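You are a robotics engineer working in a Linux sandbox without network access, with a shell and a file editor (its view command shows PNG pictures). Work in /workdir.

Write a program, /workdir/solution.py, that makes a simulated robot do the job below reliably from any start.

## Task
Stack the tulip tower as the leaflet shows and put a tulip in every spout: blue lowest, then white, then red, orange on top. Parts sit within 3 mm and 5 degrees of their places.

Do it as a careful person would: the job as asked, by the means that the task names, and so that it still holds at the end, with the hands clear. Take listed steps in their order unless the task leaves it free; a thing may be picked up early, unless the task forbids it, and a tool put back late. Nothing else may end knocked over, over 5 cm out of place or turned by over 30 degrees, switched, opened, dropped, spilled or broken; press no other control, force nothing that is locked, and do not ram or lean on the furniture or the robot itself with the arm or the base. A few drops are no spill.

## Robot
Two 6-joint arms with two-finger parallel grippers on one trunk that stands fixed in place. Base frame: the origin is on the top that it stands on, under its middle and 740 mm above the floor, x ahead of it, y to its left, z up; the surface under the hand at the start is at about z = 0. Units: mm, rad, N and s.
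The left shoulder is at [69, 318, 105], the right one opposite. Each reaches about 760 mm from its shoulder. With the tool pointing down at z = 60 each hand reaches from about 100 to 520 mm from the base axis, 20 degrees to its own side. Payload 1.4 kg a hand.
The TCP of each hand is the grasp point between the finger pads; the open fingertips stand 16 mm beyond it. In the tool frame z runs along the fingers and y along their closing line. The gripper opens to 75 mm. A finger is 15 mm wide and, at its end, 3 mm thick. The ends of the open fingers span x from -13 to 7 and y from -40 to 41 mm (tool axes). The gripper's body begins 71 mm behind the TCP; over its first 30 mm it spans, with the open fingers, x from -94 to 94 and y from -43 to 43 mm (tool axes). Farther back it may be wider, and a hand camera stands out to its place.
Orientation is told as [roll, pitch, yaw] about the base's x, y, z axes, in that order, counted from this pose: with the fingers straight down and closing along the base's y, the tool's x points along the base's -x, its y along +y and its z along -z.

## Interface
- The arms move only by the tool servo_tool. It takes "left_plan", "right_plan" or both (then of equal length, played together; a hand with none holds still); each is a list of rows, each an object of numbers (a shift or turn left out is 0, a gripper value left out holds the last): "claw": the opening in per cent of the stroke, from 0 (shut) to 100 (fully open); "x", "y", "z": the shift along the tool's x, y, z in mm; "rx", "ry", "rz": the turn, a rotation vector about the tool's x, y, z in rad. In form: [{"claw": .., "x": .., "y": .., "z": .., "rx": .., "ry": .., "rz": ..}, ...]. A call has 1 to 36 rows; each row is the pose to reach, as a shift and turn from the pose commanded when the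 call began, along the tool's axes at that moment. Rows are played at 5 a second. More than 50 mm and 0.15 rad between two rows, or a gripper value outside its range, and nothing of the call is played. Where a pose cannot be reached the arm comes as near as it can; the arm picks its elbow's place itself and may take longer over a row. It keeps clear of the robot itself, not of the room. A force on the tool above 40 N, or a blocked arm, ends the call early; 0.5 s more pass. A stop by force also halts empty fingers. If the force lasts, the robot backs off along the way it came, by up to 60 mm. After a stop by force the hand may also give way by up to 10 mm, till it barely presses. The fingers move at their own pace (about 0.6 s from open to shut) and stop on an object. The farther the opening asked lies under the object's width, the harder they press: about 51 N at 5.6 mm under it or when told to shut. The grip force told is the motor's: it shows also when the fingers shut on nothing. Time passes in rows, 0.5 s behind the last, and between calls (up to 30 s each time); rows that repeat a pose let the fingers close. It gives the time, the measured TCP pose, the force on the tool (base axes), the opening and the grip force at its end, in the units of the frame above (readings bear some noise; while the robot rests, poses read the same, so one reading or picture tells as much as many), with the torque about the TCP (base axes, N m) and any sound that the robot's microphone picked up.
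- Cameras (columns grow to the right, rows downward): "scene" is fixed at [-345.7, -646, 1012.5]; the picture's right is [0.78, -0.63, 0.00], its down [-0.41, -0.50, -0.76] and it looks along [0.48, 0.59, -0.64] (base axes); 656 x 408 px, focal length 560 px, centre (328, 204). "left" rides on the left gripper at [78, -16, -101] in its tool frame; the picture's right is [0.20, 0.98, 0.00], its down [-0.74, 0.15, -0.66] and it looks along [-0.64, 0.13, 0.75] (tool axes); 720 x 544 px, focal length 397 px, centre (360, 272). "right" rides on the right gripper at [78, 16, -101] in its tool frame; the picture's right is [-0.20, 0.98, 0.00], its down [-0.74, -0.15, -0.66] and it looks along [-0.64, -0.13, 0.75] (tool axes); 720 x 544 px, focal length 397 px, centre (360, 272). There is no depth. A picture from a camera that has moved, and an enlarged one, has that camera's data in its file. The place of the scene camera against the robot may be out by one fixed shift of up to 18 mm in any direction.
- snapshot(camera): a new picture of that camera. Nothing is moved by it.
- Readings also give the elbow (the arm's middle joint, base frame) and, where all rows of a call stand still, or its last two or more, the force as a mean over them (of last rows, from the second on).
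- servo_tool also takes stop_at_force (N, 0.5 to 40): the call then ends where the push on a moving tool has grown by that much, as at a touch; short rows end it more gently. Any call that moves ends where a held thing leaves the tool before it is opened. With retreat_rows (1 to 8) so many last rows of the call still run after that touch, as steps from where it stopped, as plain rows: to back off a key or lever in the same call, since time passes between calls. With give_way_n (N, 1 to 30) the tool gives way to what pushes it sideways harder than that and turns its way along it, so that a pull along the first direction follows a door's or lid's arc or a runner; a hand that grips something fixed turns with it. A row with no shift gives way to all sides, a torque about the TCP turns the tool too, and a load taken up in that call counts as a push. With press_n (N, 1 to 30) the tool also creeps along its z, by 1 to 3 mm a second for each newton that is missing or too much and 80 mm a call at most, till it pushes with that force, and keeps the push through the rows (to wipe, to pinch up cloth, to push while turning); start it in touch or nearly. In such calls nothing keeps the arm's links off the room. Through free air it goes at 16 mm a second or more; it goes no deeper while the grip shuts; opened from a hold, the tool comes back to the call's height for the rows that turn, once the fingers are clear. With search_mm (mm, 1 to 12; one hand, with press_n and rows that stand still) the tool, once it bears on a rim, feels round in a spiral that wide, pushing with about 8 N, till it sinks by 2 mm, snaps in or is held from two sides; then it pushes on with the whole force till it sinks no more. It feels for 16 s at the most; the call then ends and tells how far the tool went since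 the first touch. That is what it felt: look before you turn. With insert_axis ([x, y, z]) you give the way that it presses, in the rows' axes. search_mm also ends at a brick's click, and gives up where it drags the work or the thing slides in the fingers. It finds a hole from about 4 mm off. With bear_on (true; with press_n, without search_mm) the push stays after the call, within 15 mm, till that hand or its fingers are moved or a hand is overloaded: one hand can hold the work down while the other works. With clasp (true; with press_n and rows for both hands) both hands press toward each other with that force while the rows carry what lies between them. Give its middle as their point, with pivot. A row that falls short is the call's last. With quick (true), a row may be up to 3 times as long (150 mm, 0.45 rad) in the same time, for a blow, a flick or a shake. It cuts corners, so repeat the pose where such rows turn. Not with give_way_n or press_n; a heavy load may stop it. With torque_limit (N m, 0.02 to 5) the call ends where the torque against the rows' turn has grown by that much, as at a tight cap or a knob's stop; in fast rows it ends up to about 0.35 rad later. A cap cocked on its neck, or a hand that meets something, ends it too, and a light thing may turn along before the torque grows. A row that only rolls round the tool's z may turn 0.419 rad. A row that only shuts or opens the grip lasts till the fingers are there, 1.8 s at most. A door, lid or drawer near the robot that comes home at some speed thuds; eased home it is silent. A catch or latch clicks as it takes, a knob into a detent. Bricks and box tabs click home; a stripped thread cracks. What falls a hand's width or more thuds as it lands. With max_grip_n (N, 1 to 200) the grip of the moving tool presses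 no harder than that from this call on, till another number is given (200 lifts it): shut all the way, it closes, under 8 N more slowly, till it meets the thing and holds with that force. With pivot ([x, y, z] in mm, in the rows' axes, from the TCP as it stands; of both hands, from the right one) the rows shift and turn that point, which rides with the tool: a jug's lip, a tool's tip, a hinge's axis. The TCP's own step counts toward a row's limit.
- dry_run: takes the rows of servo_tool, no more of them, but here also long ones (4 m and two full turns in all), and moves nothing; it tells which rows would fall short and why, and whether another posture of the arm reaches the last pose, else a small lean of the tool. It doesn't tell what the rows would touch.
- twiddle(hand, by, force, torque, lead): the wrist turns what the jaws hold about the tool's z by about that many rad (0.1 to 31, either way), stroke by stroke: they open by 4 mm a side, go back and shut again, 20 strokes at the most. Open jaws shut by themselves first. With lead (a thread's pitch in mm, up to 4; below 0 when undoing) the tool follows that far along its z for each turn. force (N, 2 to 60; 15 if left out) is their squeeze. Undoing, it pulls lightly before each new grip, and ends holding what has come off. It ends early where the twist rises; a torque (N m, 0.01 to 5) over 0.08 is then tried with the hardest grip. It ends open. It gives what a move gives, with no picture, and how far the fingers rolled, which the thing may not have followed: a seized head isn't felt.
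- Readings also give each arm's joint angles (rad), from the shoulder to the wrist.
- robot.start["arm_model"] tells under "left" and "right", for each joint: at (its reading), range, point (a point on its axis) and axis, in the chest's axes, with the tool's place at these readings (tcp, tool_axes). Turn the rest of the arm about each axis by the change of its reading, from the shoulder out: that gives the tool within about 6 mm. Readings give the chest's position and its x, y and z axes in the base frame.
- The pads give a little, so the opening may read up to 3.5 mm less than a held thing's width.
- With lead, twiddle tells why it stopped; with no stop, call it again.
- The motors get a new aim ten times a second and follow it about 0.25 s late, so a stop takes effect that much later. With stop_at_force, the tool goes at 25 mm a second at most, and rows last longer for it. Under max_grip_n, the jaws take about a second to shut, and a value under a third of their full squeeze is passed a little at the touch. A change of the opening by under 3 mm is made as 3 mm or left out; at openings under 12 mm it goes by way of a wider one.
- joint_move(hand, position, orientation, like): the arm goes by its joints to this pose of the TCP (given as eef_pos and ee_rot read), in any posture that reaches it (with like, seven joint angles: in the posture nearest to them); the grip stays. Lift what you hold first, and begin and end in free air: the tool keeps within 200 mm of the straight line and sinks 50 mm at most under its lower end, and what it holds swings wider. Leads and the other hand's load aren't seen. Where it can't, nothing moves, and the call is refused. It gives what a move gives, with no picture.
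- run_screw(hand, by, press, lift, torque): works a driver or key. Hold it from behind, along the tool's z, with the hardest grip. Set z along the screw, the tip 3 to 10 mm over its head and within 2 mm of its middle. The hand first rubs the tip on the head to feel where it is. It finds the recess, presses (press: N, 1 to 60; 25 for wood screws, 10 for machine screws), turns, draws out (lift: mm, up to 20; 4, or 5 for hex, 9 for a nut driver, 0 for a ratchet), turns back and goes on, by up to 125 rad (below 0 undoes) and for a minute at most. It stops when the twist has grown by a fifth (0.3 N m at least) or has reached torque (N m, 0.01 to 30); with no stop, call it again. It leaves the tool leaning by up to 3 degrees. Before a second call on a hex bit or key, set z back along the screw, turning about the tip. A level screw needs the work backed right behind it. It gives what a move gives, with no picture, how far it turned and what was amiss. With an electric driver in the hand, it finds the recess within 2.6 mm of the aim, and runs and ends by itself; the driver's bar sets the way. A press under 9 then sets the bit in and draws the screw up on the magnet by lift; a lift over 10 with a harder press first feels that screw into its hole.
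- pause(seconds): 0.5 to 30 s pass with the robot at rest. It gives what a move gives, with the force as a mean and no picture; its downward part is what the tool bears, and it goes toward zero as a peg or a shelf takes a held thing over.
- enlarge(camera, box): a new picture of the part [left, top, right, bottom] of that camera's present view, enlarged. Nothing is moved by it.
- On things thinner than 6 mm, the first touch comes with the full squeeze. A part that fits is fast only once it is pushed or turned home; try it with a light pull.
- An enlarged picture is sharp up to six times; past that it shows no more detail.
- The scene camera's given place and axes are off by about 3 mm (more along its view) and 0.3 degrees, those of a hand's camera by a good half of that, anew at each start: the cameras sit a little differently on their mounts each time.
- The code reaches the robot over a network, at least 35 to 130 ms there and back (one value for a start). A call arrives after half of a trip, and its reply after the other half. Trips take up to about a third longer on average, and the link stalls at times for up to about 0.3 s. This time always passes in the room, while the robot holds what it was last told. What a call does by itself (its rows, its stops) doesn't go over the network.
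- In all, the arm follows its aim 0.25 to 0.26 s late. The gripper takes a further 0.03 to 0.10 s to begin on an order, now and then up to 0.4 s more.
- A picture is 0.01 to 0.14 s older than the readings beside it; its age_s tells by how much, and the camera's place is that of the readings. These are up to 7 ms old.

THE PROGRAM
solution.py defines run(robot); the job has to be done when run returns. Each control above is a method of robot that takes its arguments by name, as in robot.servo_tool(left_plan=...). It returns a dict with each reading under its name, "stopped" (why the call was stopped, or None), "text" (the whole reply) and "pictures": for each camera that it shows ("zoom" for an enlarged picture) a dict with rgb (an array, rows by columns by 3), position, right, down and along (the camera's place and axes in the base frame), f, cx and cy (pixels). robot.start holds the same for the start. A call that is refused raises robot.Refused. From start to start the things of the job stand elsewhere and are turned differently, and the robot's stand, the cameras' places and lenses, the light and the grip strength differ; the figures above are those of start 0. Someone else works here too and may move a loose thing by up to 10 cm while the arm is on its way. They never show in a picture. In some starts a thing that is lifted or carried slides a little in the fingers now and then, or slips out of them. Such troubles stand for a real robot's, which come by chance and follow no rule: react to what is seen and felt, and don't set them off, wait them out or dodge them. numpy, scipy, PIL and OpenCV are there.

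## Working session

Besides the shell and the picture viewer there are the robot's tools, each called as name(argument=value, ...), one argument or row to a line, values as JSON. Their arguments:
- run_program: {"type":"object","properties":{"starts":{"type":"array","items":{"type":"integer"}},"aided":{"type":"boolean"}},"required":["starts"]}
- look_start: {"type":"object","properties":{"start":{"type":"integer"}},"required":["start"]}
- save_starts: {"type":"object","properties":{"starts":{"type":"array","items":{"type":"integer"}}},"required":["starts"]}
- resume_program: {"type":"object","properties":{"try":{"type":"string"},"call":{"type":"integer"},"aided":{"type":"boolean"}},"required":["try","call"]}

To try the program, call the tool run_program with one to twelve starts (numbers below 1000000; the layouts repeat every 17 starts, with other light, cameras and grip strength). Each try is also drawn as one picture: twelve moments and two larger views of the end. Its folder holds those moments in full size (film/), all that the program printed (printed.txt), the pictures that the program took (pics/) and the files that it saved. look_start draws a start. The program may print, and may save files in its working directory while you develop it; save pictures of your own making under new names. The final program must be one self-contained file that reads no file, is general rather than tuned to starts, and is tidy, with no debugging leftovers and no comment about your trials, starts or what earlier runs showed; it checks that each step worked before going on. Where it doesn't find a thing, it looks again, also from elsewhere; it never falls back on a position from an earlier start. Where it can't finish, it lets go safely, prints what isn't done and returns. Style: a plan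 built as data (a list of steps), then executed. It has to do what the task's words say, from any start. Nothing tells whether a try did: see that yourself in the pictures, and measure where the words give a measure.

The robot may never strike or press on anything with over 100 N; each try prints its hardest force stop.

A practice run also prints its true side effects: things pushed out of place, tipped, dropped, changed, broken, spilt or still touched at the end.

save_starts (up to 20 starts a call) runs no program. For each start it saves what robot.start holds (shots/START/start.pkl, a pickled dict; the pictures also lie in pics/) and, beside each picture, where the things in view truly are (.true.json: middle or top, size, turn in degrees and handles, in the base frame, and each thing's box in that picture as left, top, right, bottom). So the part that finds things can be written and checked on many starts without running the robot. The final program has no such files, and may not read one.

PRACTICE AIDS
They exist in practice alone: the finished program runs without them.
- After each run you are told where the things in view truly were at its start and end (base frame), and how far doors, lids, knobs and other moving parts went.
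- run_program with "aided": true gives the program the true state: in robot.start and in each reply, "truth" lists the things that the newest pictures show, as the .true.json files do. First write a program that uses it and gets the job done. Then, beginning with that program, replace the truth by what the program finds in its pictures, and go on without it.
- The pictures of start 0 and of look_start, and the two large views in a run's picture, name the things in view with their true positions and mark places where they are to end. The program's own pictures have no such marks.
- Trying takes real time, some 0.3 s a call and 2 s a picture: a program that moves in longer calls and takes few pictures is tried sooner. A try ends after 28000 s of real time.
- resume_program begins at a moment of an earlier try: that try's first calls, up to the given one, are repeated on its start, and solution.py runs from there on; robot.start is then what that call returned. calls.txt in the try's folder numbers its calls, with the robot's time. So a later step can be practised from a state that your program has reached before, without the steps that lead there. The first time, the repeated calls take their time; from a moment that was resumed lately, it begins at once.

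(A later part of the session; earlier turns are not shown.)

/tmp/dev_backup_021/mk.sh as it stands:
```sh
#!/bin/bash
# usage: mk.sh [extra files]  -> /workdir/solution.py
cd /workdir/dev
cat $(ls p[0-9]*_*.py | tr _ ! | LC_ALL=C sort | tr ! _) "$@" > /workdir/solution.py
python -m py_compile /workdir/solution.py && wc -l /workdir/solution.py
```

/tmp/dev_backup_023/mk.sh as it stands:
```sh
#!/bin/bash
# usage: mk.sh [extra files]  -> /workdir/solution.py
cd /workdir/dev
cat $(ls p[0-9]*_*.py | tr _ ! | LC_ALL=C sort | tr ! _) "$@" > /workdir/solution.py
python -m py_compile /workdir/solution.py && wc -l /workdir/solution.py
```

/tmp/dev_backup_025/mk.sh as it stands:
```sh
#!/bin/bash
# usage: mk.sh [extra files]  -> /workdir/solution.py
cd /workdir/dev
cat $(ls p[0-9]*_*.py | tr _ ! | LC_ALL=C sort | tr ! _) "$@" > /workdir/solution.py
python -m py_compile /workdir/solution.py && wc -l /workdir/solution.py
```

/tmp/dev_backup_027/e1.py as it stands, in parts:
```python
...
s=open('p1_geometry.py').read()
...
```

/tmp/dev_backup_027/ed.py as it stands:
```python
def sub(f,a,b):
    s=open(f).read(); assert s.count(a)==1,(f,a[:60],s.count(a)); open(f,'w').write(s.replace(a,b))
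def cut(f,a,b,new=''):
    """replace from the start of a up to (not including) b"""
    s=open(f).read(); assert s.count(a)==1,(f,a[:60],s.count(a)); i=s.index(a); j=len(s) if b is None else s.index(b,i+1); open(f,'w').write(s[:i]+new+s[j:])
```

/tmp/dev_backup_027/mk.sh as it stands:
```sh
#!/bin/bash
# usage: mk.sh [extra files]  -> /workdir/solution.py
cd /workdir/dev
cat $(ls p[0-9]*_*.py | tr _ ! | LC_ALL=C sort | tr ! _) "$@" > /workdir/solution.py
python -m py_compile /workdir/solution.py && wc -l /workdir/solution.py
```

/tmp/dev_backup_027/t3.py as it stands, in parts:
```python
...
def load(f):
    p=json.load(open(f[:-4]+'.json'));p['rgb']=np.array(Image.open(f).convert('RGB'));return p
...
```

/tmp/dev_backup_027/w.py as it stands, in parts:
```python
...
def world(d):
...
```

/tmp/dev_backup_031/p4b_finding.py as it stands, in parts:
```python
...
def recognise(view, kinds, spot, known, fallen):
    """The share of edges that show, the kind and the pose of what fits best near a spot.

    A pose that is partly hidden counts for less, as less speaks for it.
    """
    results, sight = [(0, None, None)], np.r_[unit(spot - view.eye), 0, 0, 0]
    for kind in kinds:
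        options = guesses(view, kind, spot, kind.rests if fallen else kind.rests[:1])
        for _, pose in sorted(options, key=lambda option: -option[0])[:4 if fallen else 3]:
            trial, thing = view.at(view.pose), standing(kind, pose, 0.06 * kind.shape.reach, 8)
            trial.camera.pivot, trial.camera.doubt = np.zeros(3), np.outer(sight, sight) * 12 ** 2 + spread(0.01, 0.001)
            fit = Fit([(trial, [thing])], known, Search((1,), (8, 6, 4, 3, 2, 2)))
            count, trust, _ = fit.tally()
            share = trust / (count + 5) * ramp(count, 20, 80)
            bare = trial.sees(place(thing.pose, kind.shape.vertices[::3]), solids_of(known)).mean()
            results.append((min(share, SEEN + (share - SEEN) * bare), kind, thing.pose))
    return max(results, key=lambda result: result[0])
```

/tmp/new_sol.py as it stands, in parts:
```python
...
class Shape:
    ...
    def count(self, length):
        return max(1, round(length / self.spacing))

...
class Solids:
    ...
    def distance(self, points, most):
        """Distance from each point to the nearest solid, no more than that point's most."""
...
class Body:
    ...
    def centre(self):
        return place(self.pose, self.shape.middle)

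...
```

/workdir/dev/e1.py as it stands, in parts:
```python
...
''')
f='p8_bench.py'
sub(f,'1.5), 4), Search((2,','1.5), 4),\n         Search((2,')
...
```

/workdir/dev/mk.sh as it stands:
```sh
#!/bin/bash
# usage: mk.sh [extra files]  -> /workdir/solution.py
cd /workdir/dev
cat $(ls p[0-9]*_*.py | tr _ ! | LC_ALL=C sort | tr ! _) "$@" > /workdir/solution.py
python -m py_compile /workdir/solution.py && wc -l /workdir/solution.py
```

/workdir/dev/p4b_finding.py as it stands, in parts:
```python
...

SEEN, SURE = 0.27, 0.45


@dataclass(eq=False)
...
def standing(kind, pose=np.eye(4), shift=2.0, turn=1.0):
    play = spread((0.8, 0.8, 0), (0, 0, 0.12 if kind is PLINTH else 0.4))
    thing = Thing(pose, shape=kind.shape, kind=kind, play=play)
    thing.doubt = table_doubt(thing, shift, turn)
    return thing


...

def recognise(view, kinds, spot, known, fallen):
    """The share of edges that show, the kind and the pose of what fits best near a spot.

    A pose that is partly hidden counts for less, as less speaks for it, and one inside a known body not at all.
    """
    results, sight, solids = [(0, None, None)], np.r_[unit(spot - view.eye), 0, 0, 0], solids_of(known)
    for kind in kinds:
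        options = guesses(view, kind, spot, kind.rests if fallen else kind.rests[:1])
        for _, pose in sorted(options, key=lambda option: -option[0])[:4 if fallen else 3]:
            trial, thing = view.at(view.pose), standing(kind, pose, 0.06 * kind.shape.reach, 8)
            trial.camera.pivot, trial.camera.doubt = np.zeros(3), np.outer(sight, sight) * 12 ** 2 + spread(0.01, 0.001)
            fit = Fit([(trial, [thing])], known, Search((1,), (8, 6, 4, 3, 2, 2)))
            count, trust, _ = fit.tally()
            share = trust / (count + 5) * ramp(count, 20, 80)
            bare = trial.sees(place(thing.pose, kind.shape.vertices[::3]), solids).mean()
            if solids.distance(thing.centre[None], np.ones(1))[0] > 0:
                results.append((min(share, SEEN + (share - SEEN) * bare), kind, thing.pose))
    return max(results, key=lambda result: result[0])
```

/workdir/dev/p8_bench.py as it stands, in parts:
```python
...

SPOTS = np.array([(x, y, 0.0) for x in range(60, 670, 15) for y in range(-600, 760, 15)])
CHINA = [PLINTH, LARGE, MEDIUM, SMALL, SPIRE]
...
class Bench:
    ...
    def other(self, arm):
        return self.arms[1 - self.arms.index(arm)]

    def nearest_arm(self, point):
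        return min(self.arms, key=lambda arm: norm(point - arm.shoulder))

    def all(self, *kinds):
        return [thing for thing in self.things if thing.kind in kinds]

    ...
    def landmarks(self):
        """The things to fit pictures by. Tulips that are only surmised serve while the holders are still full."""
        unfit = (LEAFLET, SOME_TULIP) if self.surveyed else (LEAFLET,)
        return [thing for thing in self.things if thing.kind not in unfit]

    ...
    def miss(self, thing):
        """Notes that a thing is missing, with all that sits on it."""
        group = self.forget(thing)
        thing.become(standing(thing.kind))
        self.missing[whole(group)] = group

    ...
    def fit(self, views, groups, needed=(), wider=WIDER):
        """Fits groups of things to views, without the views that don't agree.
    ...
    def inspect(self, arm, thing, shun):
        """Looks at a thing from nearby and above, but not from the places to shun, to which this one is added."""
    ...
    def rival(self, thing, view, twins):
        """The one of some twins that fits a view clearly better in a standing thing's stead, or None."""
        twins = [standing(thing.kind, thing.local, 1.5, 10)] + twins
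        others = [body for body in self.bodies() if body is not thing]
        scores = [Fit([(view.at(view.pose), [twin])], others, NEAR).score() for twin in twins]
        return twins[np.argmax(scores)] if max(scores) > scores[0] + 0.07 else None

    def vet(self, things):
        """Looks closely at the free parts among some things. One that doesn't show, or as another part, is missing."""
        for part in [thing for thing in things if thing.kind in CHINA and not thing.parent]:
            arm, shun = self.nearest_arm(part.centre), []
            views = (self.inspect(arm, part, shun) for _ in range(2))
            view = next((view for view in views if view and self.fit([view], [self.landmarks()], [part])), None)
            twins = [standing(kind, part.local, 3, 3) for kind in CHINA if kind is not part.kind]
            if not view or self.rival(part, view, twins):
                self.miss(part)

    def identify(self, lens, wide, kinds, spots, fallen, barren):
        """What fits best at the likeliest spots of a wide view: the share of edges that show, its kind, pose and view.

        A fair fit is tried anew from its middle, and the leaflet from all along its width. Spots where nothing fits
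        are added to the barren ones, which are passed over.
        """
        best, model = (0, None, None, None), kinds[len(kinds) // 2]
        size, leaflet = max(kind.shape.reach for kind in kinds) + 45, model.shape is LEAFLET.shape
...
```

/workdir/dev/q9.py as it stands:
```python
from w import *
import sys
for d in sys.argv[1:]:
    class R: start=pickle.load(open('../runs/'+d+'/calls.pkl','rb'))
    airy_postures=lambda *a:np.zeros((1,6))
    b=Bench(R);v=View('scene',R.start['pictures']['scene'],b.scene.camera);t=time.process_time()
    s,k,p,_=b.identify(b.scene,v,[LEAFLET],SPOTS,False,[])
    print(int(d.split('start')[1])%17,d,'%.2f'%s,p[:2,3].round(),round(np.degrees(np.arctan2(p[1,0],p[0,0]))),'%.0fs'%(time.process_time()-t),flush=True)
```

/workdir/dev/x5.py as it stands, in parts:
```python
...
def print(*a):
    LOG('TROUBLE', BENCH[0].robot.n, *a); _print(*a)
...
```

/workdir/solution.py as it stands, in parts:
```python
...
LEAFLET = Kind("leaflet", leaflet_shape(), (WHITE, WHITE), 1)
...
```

```bash
cd /workdir/dev; cat p9b_handling.py p9c_plan.py; sed -n 66,84p p3_parts.py
```

```text
# ---------------------------------------------------------------- taking and setting down

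ABOVE, SQUARE = 6.0, 1.7 * DEG
# Each push: how far past its place a thing is sent, and how far short of it it may then seem.
CHINA_PUSHES, TULIP_PUSHES, TABLE_PUSHES = [(2.5, 1.8), (5, 1.8)], [(1.5, 1.8), (4, 5.5)], [(2, 3), (5, 12)]


def misfit(thing, where):
    """How far a thing's foot is from a place across the way out and along it, and the angle between their axes."""
    gap = thing.pose[:3, 3] - where.pose[:3, 3]
    return norm(np.cross(gap, where.up)), gap @ where.up, angle_between(thing.pose[:3, 2], where.pose[:3, 2])


def skew(part):
    """How far a part of the tower is turned out of square with the lowest one."""
    pose = inv(part.chain()[-1].pose) @ part.pose
    return (np.arctan2(pose[1, 0], pose[0, 0]) + np.pi / 4) % (np.pi / 2) - np.pi / 4


def tool_for(thing, where, turn, height):
    """The tool's pose that holds a thing at a height over a place."""
    return shifted(where.pose, where.up * height) @ turn @ inv(thing.local)


@contextlib.contextmanager
def backing_off(arm, refuge, opening=None):
    """After trouble in a tight place the tool goes straight to the pose that refuge gives."""
    try:
        yield
    except Trouble:
        with contextlib.suppress(Trouble):
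            arm.jaws(opening or arm.gap)
            arm.glide(refuge(), 5, free=False, least=0.1)
        raise


class Worker:
    """Takes things and sets them down, and checks each part of that by eye or by feel."""

    def __init__(self, bench):
        self.bench, self.planner = bench, Planner(bench)
        self.source = self.target = None
        self.colours, self.reread = [], False

    def look(self, arm, needed, watched=None, radius=95):
        """Measures things and all about them with a hand's camera, and with the other two if they watch a point.

        Gives the fit if the needed things show.
        """
        bench = self.bench
        views = [bench.picture(arm.lens)]
        if watched is not None:
            views += [bench.picture(lens, watched, radius) for lens in (bench.other(arm).lens, bench.scene)]
        rest = [thing for thing in bench.landmarks() if thing is not arm.load]
        held = arm.load and (arm.load in needed or not needed)
        return bench.fit(views, [rest, [arm.load]] if held else [rest], needed)

    def watch(self, thing, give, where, avoid=(), insist=True):
        """Puts the idle arm out of the way of some postures, where it adds most to the view of a place."""
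        bench, arm, kind = self.bench, give.arm, thing.kind
        links = arm.frames(give.postures[1])[0]
        company = arm_shapes(arm.side, links, kind.width) + [(thing.shape, links[6] @ inv(give.grip))]
        points = place(along(where.pose[:3, 3], where.up), [
            out * (0.7 * kind.width + 3) + EZ * (where.entry(kind) + z) for out in ring(8) for z in (-8, 8, 24, 40)])

        def merit(lens, solids):
            known = 0.05 * np.eye(3)
            for each in (lens, bench.scene, arm.lens.at(links[6] @ arm.camera.local)):
                sight = unit(points.mean(0) - each.eye)
                known += each.sees(points, solids).mean() * (np.eye(3) - np.outer(sight, sight))
            return -np.log(np.trace(np.linalg.inv(known))) / 2

        bench.station(bench.other(arm), merit, [points.mean(0)], [*avoid, *give.postures], company, insist)

    def take(self, thing, access):
        bench, arm, kind = self.bench, access.arm, thing.kind
        where = Place(thing.parent, thing.local if thing.seat is None else thing.seat)
        arm.jaws(kind.opening)
        bench.move(arm, access.postures[2:])
        self.colours = []
        self.sight(arm, thing, where)
        start = arm.tool.pose
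        with backing_off(arm, lambda: start, kind.opening):
            for share in (0,) if where.parent else (0.55, 0):
                arm.glide(thing.pose @ access.turn @ access.grip @ frame(share * access.back), 7)
                self.sight(arm, thing, where)
            goal = thing.pose @ access.turn @ access.grip
            arm.settle(goal, goal[:3, 3], 2.5)
            arm.jaws(0)
            if not -6.5 < arm.gap - kind.width < 4:
                raise Trouble(f"the grip on the {kind.name} is amiss")
        thing.local = thing.local @ access.turn
        bench.attach(thing, arm)
        self.source, lifted = where, shifted(arm.tool.pose, where.up * (where.entry(kind) + CLEAR))
        with backing_off(arm, lambda: lifted):
            arm.glide(lifted, 5, free=False, least=0.8)

    def sight(self, arm, thing, where):
        """Measures a thing that is to be taken; if it doesn't show, it or what it stands on is missing."""
        bench, root, kind = self.bench, thing.chain()[-1], thing.kind
        fit = self.look(arm, [root])
        seen = bench.read_tulip(thing, fit.views[0]) if fit and kind.is_tulip and thing is not root else SOME_TULIP
        if not fit or not seen or (seen is not kind and fit.denies([thing])):
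            gone = thing if fit else root
            bench.lose(gone, [where] * (gone is not root))
            raise Trouble(f"the {gone.kind.name} is not where it was")
        if kind.is_tulip:
            self.check_colour(thing, fit.views)
        elif thing is root and thing.local[2, 2] > 0.99:
            self.check_turn(thing, fit.views[0])

    def check_colour(self, tulip, views):
        """Renames a tulip if two views of this move show another colour and none its own, unless it was just reread."""
        self.colours += [self.bench.read_blossom(tulip, view) for view in views]
        for kind in TULIPS.values():
            if self.colours.count(kind) > 1 and tulip.kind not in self.colours and not self.reread:
                tulip.paint_as(kind)
                raise Trouble(f"the tulip shows as the {kind.name}")

    def check_turn(self, thing, view):
        """A square part also fits at a wrong turn, if poorly; so other turns are tried."""
        twins = [standing(thing.kind, thing.local @ spin(EZ * turn * DEG), 1.5, 10) for turn in (30, 60)]
        if twin := self.bench.rival(thing, view, twins):
            thing.local = twin.local
            raise Trouble(f"the {thing.kind.name} stands at another turn")

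    def give(self, arm, where):
        bench, thing = self.bench, arm.load
        kind, entry = thing.kind, where.entry(thing.kind)
        self.target = where
        for _ in range(3):
            access, = self.planner.options(thing, where, arm)
            if access.cost == np.inf:
                raise Trouble(f"the {kind.name} can't be set down as it is held")
            bench.move(arm, access.postures[1:2])
            with contextlib.suppress(Trouble):
                self.watch(thing, access, where, insist=False)
            self.measure(arm, where)
            if norm(offset(inv(access.grip), thing.local, np.zeros(3)) * (1, 1, 1, 60, 60, 60)) < 5:
                break

        def raised():
            return shifted(arm.tool.pose, where.up * (entry + CLEAR - misfit(thing, where)[1]))

        with backing_off(arm, raised):
            self.insert(arm, where, access.turn)
        if where.parent and where.up[2] < 0.9:
            with contextlib.suppress(Trouble):
                self.square_up(arm, where)
        arm.jaws(kind.opening)
        bench.put(thing, where)
        away = arm.tool.pose @ frame(access.back)
        with contextlib.suppress(Trouble), backing_off(arm, lambda: away):
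            arm.glide(away, 7, least=0.5)
        self.confirm(thing, where, arm)

    def measure(self, arm, where):
        """How the held thing lies to a place. Over a seat, both have to show."""
        thing = arm.load
        fit = self.look(arm, [thing, where.parent] if where.parent else [], where.mouth(thing.kind))
        if where.parent and not fit:
            if not self.look(arm, [where.parent], where.mouth(thing.kind)):
                self.bench.lose(where.parent.chain()[-1])
                raise Trouble(f"the {where.parent.kind.name} is not where it was")
            thing.doubt = thing.doubt + 6 * thing.play
            raise Trouble(f"the {thing.kind.name} doesn't show in the hand")
        if where.parent and thing.kind.is_tulip:
            self.check_colour(thing, fit.views)
        return misfit(thing, where)

    def line_up(self, arm, where, turn):
        """Brings the held thing just over a place, and in line with it if that is a seat."""
        thing = arm.load
        height = where.entry(thing.kind) + ABOVE
        arm.glide(tool_for(thing, where, turn, height), 5)
        for _ in range(4 if where.parent else 0):
            across, _, lean = self.measure(arm, where)
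            if across > 1.0 or lean > 1.5 * DEG:
                arm.settle(tool_for(thing, where, turn, height), thing.pose[:3, 3], 0.8, where.up)
            if across < 2.0 and lean < 2.5 * DEG:
                break

    def insert(self, arm, where, turn):
        """Pushes the held thing home; if it meets the rim, it is lined up anew.

        A hand that presses down creeps outward, so china is drawn a little inward meanwhile.
        """
        thing = arm.load
        entry, pushes = where.entry(thing.kind), TULIP_PUSHES if thing.kind.is_tulip else CHINA_PUSHES
        inward = unit((arm.shoulder - where.pose[:3, 3]) * (1, 1, 0)) * (not thing.kind.is_tulip)
        for _ in range(4):
            self.line_up(arm, where, turn)
            if entry > 12:
                arm.glide(tool_for(thing, where, turn, entry - 12), 3, free=False)
                if misfit(thing, where)[1] > entry - 5:
                    continue
            for push, short in pushes if where.parent else TABLE_PUSHES:
                arm.glide(shifted(tool_for(thing, where, turn, -push), inward), 3, free=False, least=0.5)
                across, height, _ = self.measure(arm, where)
                if height < short and (not where.parent or (height > -3.5 and across < 3.5)):
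                    return
                if where.parent and not -3.5 < height < entry - 2.5:
                    break
        raise Trouble(f"the {thing.kind.name} doesn't go home")

    def square_up(self, arm, where):
        """A tulip that goes into a leaning spout may turn the tier in its seat. While still held, it turns it back."""
        tier, bore = where.parent, SPOUT_DEPTH / 2 * EZ
        for _ in range(3):
            if abs(skew(tier)) < SQUARE:
                break
            across, middle = unit(np.cross(EZ, where.up)), place(where.pose, bore)
            slack = (middle - place(arm.load.pose, bore)) @ across - 0.5 * np.sign(skew(tier))
            shift = np.clip(slack - skew(tier) * norm((middle - tier.centre)[:2]), -3, 3) * across
            arm.settle(shifted(arm.tool.pose, shift), middle, 0.6, where.up)
            self.look(arm, [arm.load, tier], where.mouth(arm.load.kind))

    def confirm(self, thing, where, arm=None):
        """Checks that a thing is at a place, and that it sits well if that is a seat.

        It looks from where the arm is, if one is given, and then from elsewhere.
        """
        bench, shun = self.bench, []
        for viewer in (arm, None):
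            bench.put(thing, where)
            if not viewer:
                viewer = bench.nearest_arm(thing.centre)
                bench.inspect(viewer, thing, shun)
            seen = self.look(viewer, [thing], where.mouth(thing.kind))
            shun.append(viewer.lens.eye)
            limits = (3.5, 3, 6.5 * DEG) if thing.kind.is_tulip else (2.5, 2, 3 * DEG)
            if seen and (not where.parent or np.all(np.abs(misfit(thing, where)) < limits)):
                thing.seat = where.seat if where.parent else None
                return
        if not seen:
            bench.lose(thing)
        raise Trouble(f"the {thing.kind.name} {'sits askew' if seen else 'is not where it was left'}")

    def notice_slips(self):
        """Tells by the jaws whether a load is gone, or has slid down to a narrower part of it."""
        for arm in self.bench.arms:
            thing = arm.load
            if thing and arm.gap < 2:
                near = [where for where in (self.source, self.target) if where and where.parent
                        and norm(where.mouth(thing.kind) - thing.pose[:3, 3]) < 70]
                print(f"The {thing.kind.name} has slipped from the hand.")
                self.bench.lose(thing, near)
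            elif thing and arm.gap < arm.hold - 4:
                thing.local = inv(arm.tool.pose) @ shifted(thing.pose, -25 * EZ)
                self.bench.attach(thing, arm)
                thing.doubt = turned(spread((5, 5, 12), 5), inv(arm.tool.pose))
                self.look(arm, [thing], thing.centre)

    def find_missing(self):
        """Seeks what is missing: in the seats where it might be, on the table near its last place, and everywhere."""
        bench = self.bench
        while bench.clues:
            thing, point, places = bench.clues.pop()
            for where in places:
                if thing not in bench.things:
                    with contextlib.suppress(Trouble):
                        self.confirm(thing, where)
                    bench.clues = [clue for clue in bench.clues if clue[0] is not thing]
            for spots, wary in ((spots_near(point), True), (SPOTS, True), (SPOTS, False)):
                if thing not in bench.things:
                    bench.search(spots, wary=wary)


# ---------------------------------------------------------------- the plan

@dataclass
class Step:
    """Fill all seats of one sort on a base with things of a kind."""
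    kind: Kind
    base: Kind
    seat: str

    def __str__(self):
        return f"{self.kind.name} in every {self.seat} of the {self.base.name}"


STACKING = [Step(LARGE, PLINTH, "top"),
            Step(MEDIUM, LARGE, "top"),
            Step(SMALL, MEDIUM, "top"),
            Step(SPIRE, SMALL, "top")]
PLAN = STACKING + [Step(TULIPS[BLUE], LARGE, "spout"),
                   Step(TULIPS[WHITE], MEDIUM, "spout"),
                   Step(TULIPS[RED], SMALL, "spout"),
                   Step(TULIPS[ORANGE], SPIRE, "spout")]
PATIENCE, ROUNDS, CRAMPED = 10, 3, 9.0


class Job(Worker):
    """Carries out the steps of the plan, and takes up again what goes wrong."""

    def placed(self, step):
        return [thing for thing in self.bench.all(step.kind)
                if thing.seat is not None and thing.parent.kind is step.base]

    def done(self, step):
        return len(self.placed(step)) == len(step.base.seats[step.seat])

    def making_room(self):
        """The move that takes a part out of the way early if the growing tower would bar it, or None."""
        plinth, seat, foreseen = self.bench.all(PLINTH)[0], np.eye(4), {}
        for step in STACKING:
            seat = seat @ step.base.seats[step.seat][0]
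            for thing in self.bench.all(step.kind):
                if not self.done(step):
                    later = Planner(self.bench, foreseen)
                    now, then = (min(access.cost for access in planner.options(thing))
                                 for planner in (self.planner, later))
                    if then > max(CRAMPED, now + 3):
                        with contextlib.suppress(Trouble):
                            return self.planner.detour([thing], [Place(plinth, seat)], later)
                    foreseen[thing] = plinth.pose @ seat

    def next_move(self, step):
        bench = self.bench
        if not bench.all(step.base) or not bench.all(PLINTH):
            bench.search(SPOTS)
            raise Trouble("the tower is missing")
        base = bench.all(step.base)[0]
        places = self.planner.free_places(base, step.seat)
        for arm in bench.arms:
            if arm.load and arm.load.kind is step.kind:
                return self.planner.choose([arm.load], places, arm)
            if arm.load:
                return self.planner.shelve(arm)
        things = [thing for thing in bench.all(step.kind)
                  if thing not in self.placed(step) and len(bench.group(thing)) == 1]
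        if not things:
            for holder in bench.all(HOLDER) * step.kind.is_tulip:
                bench.read_holder(holder)
                self.reread = True
            bench.search(SPOTS)
            raise Trouble(f"no {step.kind.name} is to be found")
        askew = [thing for thing in things if thing.parent is base]
        try:
            return self.making_room() or self.planner.choose(askew or things, places)
        except Trouble:
            bench.vet(bench.things)
            bench.search(SPOTS)
            raise

    def carry(self, thing, take, give, where):
        arm = give.arm
        try:
            if not arm.load:
                self.watch(thing, give, where, take.postures)
                self.take(thing, take)
            self.give(arm, where)
            self.reread = False
            for each in self.bench.arms:
                each.sore.clear()
        except Trouble:
            self.notice_slips()
            arm.sore.append((give if arm.load or take.postures is None else take).postures[0])
            raise

    def persist(self, action, finished):
        """Repeats an action till it has finished its work, or has had too much trouble. Tells whether it has."""
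        troubles = 0
        while not finished() and troubles < PATIENCE:
            try:
                self.notice_slips()
                action()
            except Trouble as trouble:
                print(f"Trying again, as {trouble}.")
                troubles += 1
        return finished()

    def survey(self):
        return self.persist(self.bench.survey, lambda: self.bench.surveyed)

    def fulfil(self, step):
        def advance():
            self.find_missing()
            self.carry(*self.next_move(step))

        return self.persist(advance, lambda: self.done(step))

    def audit(self):
        """Looks at the whole tower, and more closely at each of its parts that doesn't show plainly."""
        bench = self.bench
        for plinth in bench.all(PLINTH):
            parts, fit = [thing for thing in bench.group(plinth) if thing.seat is not None], None
            points = np.array([thing.centre for thing in [plinth] + parts])
            with contextlib.suppress(Trouble):
                for arm in bench.arms:
                    bench.station(arm, lambda lens, solids: lens.sees(points, solids, 40).mean()
                                  + bench.scene.sees(points, solids, 40).mean(), [points.mean(0)])
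                fit = self.look(bench.arms[0], [plinth], points.mean(0), 200)
            for thing in parts:
                if thing in bench.things and not (fit and fit.shows([thing])):
                    with contextlib.suppress(Trouble):
                        self.confirm(thing, Place(thing.parent, thing.seat))

    def let_go(self):
        """Sets down what the hands still hold, and takes them clear of the tower."""
        bench = self.bench
        for arm in bench.arms:
            self.persist(lambda: arm.load and self.carry(*self.planner.shelve(arm)), lambda: not arm.load)
        for arm, plinth in itertools.product(bench.arms, bench.all(PLINTH)):
            with contextlib.suppress(Trouble):
                bench.station(arm, lambda lens, _: min(norm((lens.eye - plinth.centre)[:2]), 400) / 400)


def run(robot):
    job = Job(Bench(robot))
    if job.survey():
        for _ in range(ROUNDS):
            if not all(job.fulfil(step) for step in PLAN):
                break
            job.audit()
            if all(job.done(step) for step in PLAN):
                break
    job.let_go()
    undone = [step for step in PLAN if not job.done(step)]
    print("\n".join(f"Not done: {step}." for step in undone) or "The tower is stacked, with a tulip in every spout.")
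    return shape.done()


def holder_shape():
    shape = Shape(1.5)
    shape.box((-42.4, -88.3, 0), (42.4, 88.3, 32), BEECH, bevel=0.3)
    for hole in HOLES:
        shape.circle(frame(hole + HOLE_DEPTH * EZ), 3.6)
    return shape.done()


def leaflet_shape():
    shape = Shape(8.0)
    shape.box((0, -202, 0), (1.5, 202, 305), WHITE, spin(EY * 0.52), 0)
    shape.box((2, -202, 0), (150, 202, 1.5), OTHER, bevel=None)
    return shape.done()


def resting_poses(shape, balance):
```

```bash
cd /workdir; ls shots | head -50; python - <<'E'
import json,glob
for d in sorted(glob.glob('shots/*'),key=lambda s:int(s.split('/')[1]) if s.split('/')[1].isdigit() else -1):
    for f in glob.glob(d+'/**/*scene*.true.json',recursive=True)[:1]:
        t=json.load(open(f))
        items=t if isinstance(t,list) else t.get('things',t)
        for it in (items if isinstance(items,list) else items.values()):
            if 'leaf' in json.dumps(it)[:80].lower(): print(d,int(d.split('/')[1])%17,{k:v for k,v in it.items() if k!='box'})
E
```

```text
0
1
12
14
15
17
18
2
22
24
27
28
3
38
41
47
55
6
67
7
8
84
9
```

```bash
cd /workdir/dev; cat w.py; ls ../runs | tail -30; ls ../runs/033_start272 ../runs/033_start272/pics | head -30
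```

```text
from dv import *
KINDS = {k.name: k for k in CHINA + list(TULIPS.values()) + [SOME_TULIP, HOLDER, LEAFLET]}
def world(d):
    s=int(d.split('start')[1])
    class R: start=pickle.load(open(d+'/calls.pkl','rb'))
    b=Bench(R);W=pickle.load(open(d+'/world.pkl','rb'));b.missing={}
    for name,pose,par,seat in W['things']:
        b.things.append(standing(KINDS[name],pose) if par is None else None)
    for k,(name,pose,par,seat) in enumerate(W['things']):
        if par is not None:
            P=b.things[par];seat=min(sum(P.kind.seats.values(),[]),key=lambda s:abs(s-seat).sum());b.things[k]=seated(KINDS[name],P,seat)
    b.leaflet=b.all(LEAFLET)[0];b.scene.camera.local=W['scene'][0]
    for a,(e,D,m,w) in zip(b.arms,W['arms']): a.errors,a.doubt,a.motors,a.way=e,D,m,w;a.aim=m;a.predict()
    return b
033_start277
033_start278
034_start279
034_start280
034_start283
034_start284
034_start287
034_start289
034_start290
035_start291
035_start292
035_start295
035_start296
035_start297
035_start300
035_start301
036_start291
036_start297
037_start257
037_start262
037_start279
037_start283
037_start287
037_start289
037_start291
037_start292
037_start296
037_start297
037_start300
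037_start301
../runs/033_start272:
calls.pkl
calls.txt
dev.log
end.pkl
film
film.png
fits
pics
printed.txt
solution.py
world.pkl

../runs/033_start272/pics:
000_left.json
000_left.png
000_right.json
000_right.png
000_scene.json
000_scene.png
001_scene.json
001_scene.png
002_zoom.json
002_zoom.png
003_zoom.json
003_zoom.png
004_zoom.json
004_zoom.png
005_zoom.json
005_zoom.png
```

```bash
cd /workdir; find shots/0 shots/17 | head; cat $(find shots/17 -name '*scene*true.json' | head -1) | head -c 1500; cd dev; export OMP_NUM_THREADS=1 OPENBLAS_NUM_THREADS=1; python - <<'E'
import pickle,glob,numpy as np
out={}
for f in sorted(glob.glob('../runs/03[0-5]_*/world.pkl')):
    s=int(f.split('start')[1].split('/')[0])
    try: W=pickle.load(open(f,'rb'))
    except Exception as e: print(f,e); continue
    for name,pose,par,seat in W['things']:
        if name=='leaflet': out.setdefault(s%17,[]).append((s,pose[:2,3].round().tolist(),round(np.degrees(np.arctan2(pose[1,0],pose[0,0])))))
for k in sorted(out): print(k,out[k])
E
```

```text
shots/0
shots/0/start.pkl
shots/0/pics
shots/0/pics/000_scene.png
shots/0/pics/000_left.json
shots/0/pics/000_left.png
shots/0/pics/000_scene.json
shots/0/pics/000_scene.true.json
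shots/0/pics/000_right.true.json
shots/0/pics/000_right.png
{"time_s": 0.0, "things": [{"name": "large tower tier", "centre": [140.0, 34.0, 29.0], "size": [104.0, 104.0, 58.0], "yaw": -172.0, "tilt": 0, "foot_top_z": [0.0, 58.0], "box": [345, 210, 402, 266]}, {"name": "medium tower tier", "centre": [432.0, 218.0, 29.0], "size": [96.0, 96.0, 58.0], "yaw": -9.0, "tilt": 0, "foot_top_z": [0.0, 58.0], "box": [234, 142, 278, 185]}, {"name": "small tower tier", "centre": [513.0, 347.0, 29.0], "size": [88.0, 88.0, 58.0], "yaw": -11.0, "tilt": 0, "foot_top_z": [0.0, 58.0], "box": [177, 137, 216, 175]}, {"name": "tower spire", "centre": [331.0, 260.0, 35.0], "size": [33.0, 33.0, 70.0], "yaw": 34.0, "tilt": 0, "foot_top_z": [0.0, 70.0], "box": [248, 198, 267, 217]}, {"name": "blue wooden tulip", "centre": [198.0, 406.0, 66.0], "size": [25.0, 24.0, 115.0], "yaw": -60.0, "tilt": 2, "foot_top_z": [8.0, 124.0], "box": [206, 272, 223, 284]}, {"name": "blue wooden tulip", "centre": [273.0, -85.0, 66.0], "size": [25.0, 24.0, 115.0], "yaw": -77.0, "tilt": 2, "foot_top_z": [8.0, 124.0], "box": [390, 155, 401, 174]}, {"name": "blue wooden tulip", "centre": [301.0, 412.0, 66.0], "size": [25.0, 24.0, 115.0], "yaw": -60.0, "tilt": 2, "foot_top_z": [8.0, 124.0], "box": [187, 231, 206, 245]}, {"name": "blue wooden tulip", "centre": [238.0, -140.0, 66.0], "size": [25.0, 24.0, 115.0], "yaw": -77.0, "tilt": 2, "foot_top_z": [8.0, 124.0], "box": [417, 158, 429, 177]}, {"name": "white wooden tulip", "centre": [261.0, 389.0, 66.0], "size": [25.0, 24.0, 115.0], "yaw0 [(238, [525.0, 35.0], 4), (272, [521.0, 34.0], -1)]
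1 [(239, [577.0, -131.0], 6), (273, [580.0, -151.0], 7)]
2 [(240, [536.0, 303.0], 2), (257, [550.0, 319.0], 0), (257, [550.0, 319.0], 0), (274, [524.0, 319.0], 0)]
3 [(224, [595.0, 137.0], 1), (241, [591.0, 146.0], -5), (275, [592.0, 145.0], 1)]
4 [(242, [575.0, 319.0], 7)]
5 [(243, [574.0, 149.0], -1), (277, [575.0, 154.0], -2)]
6 [(244, [551.0, 30.0], -3), (261, [552.0, 26.0], -3), (278, [499.0, 57.0], -1)]
7 [(245, [423.0, 307.0], 9), (262, [418.0, 313.0], 10), (262, [418.0, 313.0], 10)]
8 [(246, [541.0, 324.0], -2), (263, [533.0, 330.0], -2), (263, [533.0, 330.0], -2)]
9 [(230, [500.0, 31.0], -5), (247, [497.0, 56.0], -6), (264, [505.0, 51.0], -6)]
10 [(265, [545.0, 12.0], -2)]
11 [(266, [558.0, 69.0], -6)]
12 [(267, [572.0, 209.0], 4)]
13 [(268, [488.0, 185.0], 5), (268, [488.0, 185.0], 5)]
14 [(269, [590.0, -65.0], -1)]
15 [(270, [596.0, 274.0], 2)]
16 [(271, [558.0, 304.0], 3)]
```

View /workdir/runs/033_start272/pics/000_scene.png

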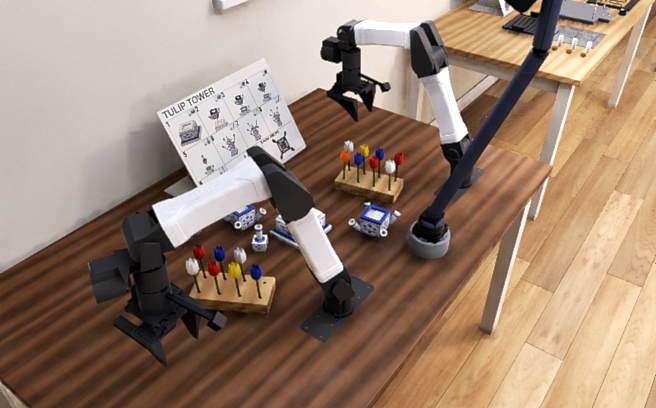

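```bash
cd /workdir/dev; cat > e_far.py <<'E'
from ed import *
sub('p4b_finding.py','SEEN, SURE = 0.27, 0.45\n','SEEN, SURE = 0.27, 0.45\nFAR_EDGE = 670\n')
sub('p4b_finding.py','''    A pose that is partly hidden counts for less, as less speaks for it, and one inside a known body not at all.
''','''    A pose that is partly hidden counts for less, as less speaks for it; one inside a known body or beyond the table's
    far edge doesn't count.
''')
sub('p4b_finding.py','''            if solids.distance(thing.centre[None], np.ones(1))[0] > 0:
''','''            if thing.pose[0, 3] < FAR_EDGE and solids.distance(thing.centre[None], np.ones(1))[0] > 0:
''')
sub('p8_bench.py','range(60, 670, 15)','range(60, FAR_EDGE, 15)')
sub('p8_bench.py','''        """Looks closely at the free parts among some things. One that doesn't show, or as another part, is missing."""
        for part in [thing for thing in things if thing.kind in CHINA and not thing.parent]:
            arm, shun = self.nearest_arm(part.centre), []
            views = (self.inspect(arm, part, shun) for _ in range(2))
            view = next((view for view in views if view and self.fit([view], [self.landmarks()], [part])), None)
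            twins = [standing(kind, part.local, 3, 3) for kind in CHINA if kind is not part.kind]
            if not view or self.rival(part, view, twins):
                self.miss(part)
''','''        """Looks closely at the free parts among some things.

        One that doesn't show is missing. If one shows as another part, both are.
        """
        parts = [thing for thing in things if thing.kind in CHINA and not thing.parent]
        for part in filter(lambda thing: thing in self.things, parts):
            arm, shun = self.nearest_arm(part.centre), []
            views = (self.inspect(arm, part, shun) for _ in range(2))
            view = next((view for view in views if view and self.fit([view], [self.landmarks()], [part])), None)
            twins = [standing(kind, part.local, 3, 3) for kind in CHINA if kind is not part.kind]
            if not view:
                self.miss(part)
            elif twin := self.rival(part, view, twins):
                for thing in [part] + [other for other in self.all(twin.kind) if not other.parent]:
                    self.miss(thing)
''')
E
PYTHONPATH=. python e_far.py; cat dv.py; ./mk.sh; export OMP_NUM_THREADS=1 OPENBLAS_NUM_THREADS=1
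(python q9.py 033_start272 033_start278 037_start296 037_start297 033_start277 033_start275 033_start274 033_start273 > /tmp/qa.txt 2>&1 &) ; python q9.py 034_start279 034_start280 034_start283 034_start284 034_start287 034_start289 034_start290 035_start295; sleep 10; cat /tmp/qa.txt
```

```text
import glob,pickle,json,time,sys
from PIL import Image
for f in sorted(glob.glob('/workdir/dev/p[0-9]*_*.py'),key=lambda f:f.replace('_','!')): exec(compile(open(f).read(),f,'exec'))
np.set_printoptions(precision=2,suppress=True,linewidth=200)
def draw(view,items,others=(),sc=1,gain=1):
    im=cv2.resize(np.clip(view.rgb*gain,0,255).astype(np.uint8),None,fx=sc,fy=sc,interpolation=cv2.INTER_CUBIC)
    S=Solids(list(items)+list(others))
    for sh,po in items:
        e=Edges(view,sh,po,S,3000)
        for p,w in zip(e.pixels,e.weights):
            cv2.circle(im,tuple(np.rint(((p+.5)*sc-.5)*16).astype(int)),12,(0,255,0) if w>.5 else (255,0,255),-1,cv2.LINE_AA,4)
    return im
def sheet(ims,out='/tmp/a.png',cols=3,scale=1):
    ims=[cv2.resize(i,None,fx=scale,fy=scale,interpolation=cv2.INTER_AREA) for i in ims]
    h=max(i.shape[0] for i in ims);w=max(i.shape[1] for i in ims);rows=(len(ims)+cols-1)//cols
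    W=np.zeros((h*rows,w*cols,3),np.uint8)
    for k,i in enumerate(ims): W[k//cols*h:k//cols*h+i.shape[0],k%cols*w:k%cols*w+i.shape[1]]=i
    Image.fromarray(W).save(out)

def wire(view,items,im=None,gain=1):
    im=np.clip(255*(view.rgb/255)**gain,0,255).astype(np.uint8).copy() if im is None else im
    for sh,po in items:
        for c in sh.corners:
            P=place(po,c)
            if ((P-view.eye)@view.pose[:3,2]).min()<5: continue
            cv2.polylines(im,[cv2.convexHull(np.rint(view.project(P)).astype(np.int32))],True,(0,255,0),1)
    return im
def loadpic(f):
    p=json.load(open(f[:-4]+'.json'));p['rgb']=np.array(Image.open(f).convert('RGB'));return p
def fixed(p,name='scene'): return View(name,p,Body(camera_pose(p)))
2352 /workdir/solution.pyTraceback (most recent call last):
  File "/workdir/dev/q9.py", line 4, in <module>
    class R: start=pickle.load(open('../runs/'+d+'/calls.pkl','rb'))
  File "/workdir/dev/q9.py", line 4, in R
    class R: start=pickle.load(open('../runs/'+d+'/calls.pkl','rb'))
                               ~~~~^^^^^^^^^^^^^^^^^^^^^^^^^^^^^^^^
FileNotFoundError: [Errno 2] No such file or directory: '../runs/034_start279/calls.pkl'
```

```bash
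cd /workdir/dev; export OMP_NUM_THREADS=1 OPENBLAS_NUM_THREADS=1; python q9.py 037_start279 037_start283 037_start287 037_start289 037_start291 037_start292 037_start300 037_start301 2>&1 | tail -9; sleep 5; cat /tmp/qa.txt
```

```text
7 037_start279 0.45 [421. 313.] 10 8s
11 037_start283 0.56 [575.  65.] -4 0s
15 037_start287 0.73 [612. 288.] 0 2s
0 037_start289 0.41 [516.  23.] 2 9s
2 037_start291 0.42 [529. 303.] 1 7s
3 037_start292 0.36 [594. 157.] -2 11s
11 037_start300 0.62 [563.  69.] -4 0s
12 037_start301 0.55 [567. 225.] -1 0s
0 033_start272 0.32 [512.  39.] 0 10s
6 033_start278 0.32 [  -3. -263.] 32 11s
7 037_start296 0.43 [399. 313.] 9 5s
8 037_start297 0.45 [538. 355.] 1 13s
5 033_start277 0.63 [576. 157.] -2 0s
3 033_start275 0.41 [593. 147.] 0 7s
2 033_start274 0.70 [544. 319.] 0 0s
1 033_start273 0.44 [ 567. -146.] 7 11s
```

View /workdir/runs/033_start278/pics/000_scene.png

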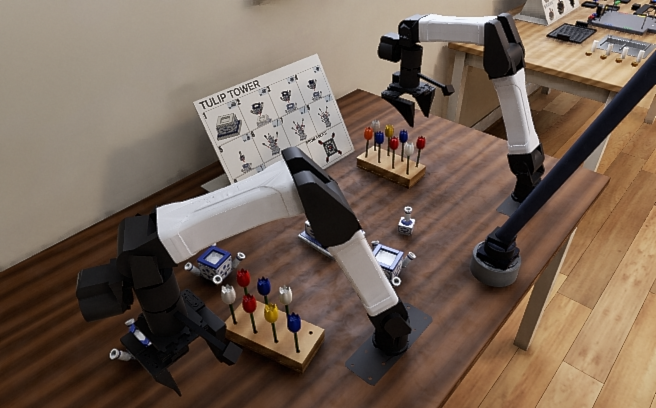

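```bash
cd /workdir/dev; grep -n -i "leaflet" ../runs/033_start278/dev.log | head; grep -n "LEAFLET" p*_*.py
```

```text
1:  recognise scene [660. -60.] 0.31 ('leaflet', array([489.9,  60.3,   0.8]), 0) 0.2s
2:  recognise scene [565.9  61.7] 0.31 ('leaflet', array([489.3,  61.6,   0.2]), 0) 0.2s
3:  recognise scene [ 660. -270.] 0.17 ('leaflet', array([ 489.2, -171.7,    0.2]), 1) 0.2s
4:  recognise scene [ 562.9 -175. ] 0.17 ('leaflet', array([ 487.7, -169.5,    0.7]), 1) 0.2s
5:  recognise scene [660. 150.] 0.28 ('leaflet', array([450.6, 153.6,   5.2]), 4) 0.2s
6:  recognise scene [532.  132.2] 0.28 ('leaflet', array([450.8, 153.9,   5.2]), 4) 0.2s
p3_parts.py:159:LEAFLET = Kind("leaflet", leaflet_shape(), (WHITE, WHITE), 1)
p4b_finding.py:47:    return doubt + spread((0, 0, 2), (0.3, 1.5, 0)) * (thing.shape is LEAFLET.shape)
p4b_finding.py:101:        for yaw in np.arange(-30, 31, 10) if kind.shape is LEAFLET.shape else np.arange(0, whole, 15):
p8_bench.py:7:LEAFLET_ZONE = Shape()
p8_bench.py:8:LEAFLET_ZONE.hull([(x, y, z) for x, z in ((400, 0), (540, 275), (800, 275), (800, 0)) for y in (-700, 800)], BLACK)
p8_bench.py:9:LEAFLET_ZONE.done()
p8_bench.py:47:        unfit = (LEAFLET, SOME_TULIP) if self.surveyed else (LEAFLET,)
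p8_bench.py:97:        unknown = [] if self.all(LEAFLET) else [(LEAFLET_ZONE, np.eye(4))]
p8_bench.py:236:        size, leaflet = max(kind.shape.reach for kind in kinds) + 45, model.shape is LEAFLET.shape
p8_bench.py:361:        groups = [[standing(LEAFLET)], full_holder(), full_holder()] + [[standing(kind)] for kind in CHINA]
```

```bash
cd /workdir/dev; cat > e_far2.py <<'E'
from ed import *
sub('p4b_finding.py','FAR_EDGE = 670\n','BACK_OF_TABLE, FAR_EDGE = 370, 670\n')
sub('p4b_finding.py','''def recognise(view''','''def possible(thing, solids):
    """Whether a thing can be where it seems: outside the solids, on the table, and at its back if it is the leaflet."""
    nearest = BACK_OF_TABLE if thing.shape is LEAFLET.shape else -np.inf
    return nearest < thing.pose[0, 3] < FAR_EDGE and solids.distance(thing.centre[None], np.ones(1))[0] > 0


def recognise(view''')
sub('p4b_finding.py','''    A pose that is partly hidden counts for less, as less speaks for it; one inside a known body or beyond the table's
    far edge doesn't count.
''','''    A pose that is partly hidden counts for less, as less speaks for it.
''')
sub('p4b_finding.py','''            if thing.pose[0, 3] < FAR_EDGE and solids.distance(thing.centre[None], np.ones(1))[0] > 0:
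''','''            if possible(thing, solids):
''')
E
PYTHONPATH=. python e_far2.py; ./mk.sh; awk 'length>120' ../solution.py; export OMP_NUM_THREADS=1 OPENBLAS_NUM_THREADS=1
L=($(ls ../runs/03[0-3]_*/calls.pkl ../runs/029_*/calls.pkl ../runs/028_*/calls.pkl 2>/dev/null | cut -d/ -f3)); echo ${#L[@]}
python q9.py "${L[@]:0:22}" > /tmp/qa.txt 2>&1 & python q9.py "${L[@]:22:22}" > /tmp/qb.txt 2>&1; wait; cat /tmp/qa.txt /tmp/qb.txt | sort -n
```

```text
2357 /workdir/solution.py
49
0 028_start221 0.40 [516.  38.] 2 5s
0 030_start238 0.43 [522.  29.] 3 10s
0 033_start272 0.32 [512.  39.] 0 10s
1 028_start222 0.44 [ 573. -143.] 7 11s
1 030_start239 0.49 [ 580. -132.] 7 2s
2 028_start223 0.40 [535. 303.] 1 7s
2 030_start240 0.51 [545. 309.] 1 0s
2 032_start257 0.43 [535. 322.] -1 14s
2 033_start257 0.43 [535. 322.] -1 13s
3 029_start224 0.58 [593. 130.] 0 0s
3 030_start224 0.58 [593. 130.] 0 0s
3 030_start241 0.43 [589. 153.] 0 12s
4 029_start225 0.50 [577. 310.] 7 0s
4 030_start242 0.60 [574. 317.] 7 0s
5 029_start226 0.75 [583. 168.] -4 0s
5 030_start243 0.50 [587. 159.] -2 0s
6 029_start227 0.51 [546.  11.] -1 0s
6 030_start244 0.31 [539.  37.] -4 8s
6 032_start261 0.62 [544.  34.] -4 0s
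7 030_start245 0.68 [414. 312.] 9 2s
7 032_start262 0.57 [417. 312.] 10 1s
7 033_start262 0.57 [417. 312.] 10 1s
8 029_start229 0.70 [546. 329.] 0 0s
8 030_start246 0.44 [557. 322.] 1 11s
8 032_start263 0.37 [548. 322.] 0 12s
8 033_start263 0.37 [548. 322.] 0 11s
9 029_start230 0.54 [518.  37.] -6 0s
9 030_start230 0.54 [518.  37.] -6 0s
9 030_start247 0.57 [514.  54.] -6 0s
9 032_start264 0.68 [518.  53.] -6 0s
10 032_start265 0.50 [559.  12.] -2 0s
11 029_start232 0.52 [570.  72.] -5 0s
11 032_start266 0.53 [567.  62.] -5 0s
12 029_start233 0.49 [570. 224.] 3 0s
12 032_start267 0.50 [575. 210.] 3 0s
13 029_start234 0.55 [494. 185.] 5 0s
13 032_start268 0.62 [495. 191.] 5 0s
13 033_start268 0.62 [495. 191.] 5 0s
14 032_start269 0.54 [599. -71.] 0 0s
15 029_start236 0.35 [580. 279.] 0 7s
15 032_start270 0.46 [599. 275.] 1 0s
16 028_start220 0.53 [548. 299.] 2 0s
16 029_start237 0.52 [553. 309.] 2 0s
16 033_start271 0.54 [552. 299.] 3 0s
```

```bash
cd /workdir/dev; export OMP_NUM_THREADS=1 OPENBLAS_NUM_THREADS=1; python q9.py 033_start278 037_start296 037_start297; ./mk.sh; awk 'length>120' ../solution.py; python -m pyflakes ../solution.py 2>&1 | head; grep -n "open(\|pickle\|truth\|LOG\|inject" ../solution.py; md5sum ../solution.py; cp ../solution.py /tmp/final_candidate_3.py; mkdir -p /tmp/bak38; cp p*_*.py /tmp/bak38/; pgrep -af python | head; free -m
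```

```text
6 033_start278 0.31 [490.  60.] 2 11s
7 037_start296 0.43 [399. 313.] 9 5s
8 037_start297 0.45 [538. 355.] 1 11s
2357 /workdir/solution.py
python3.13: No module named pyflakes
366c80122f9b25a9b5a907632934ac4b  ../solution.py
               total        used        free      shared  buff/cache   available
Mem:            3984         391        3048          13         838        3593
Swap:              0           0           0
```

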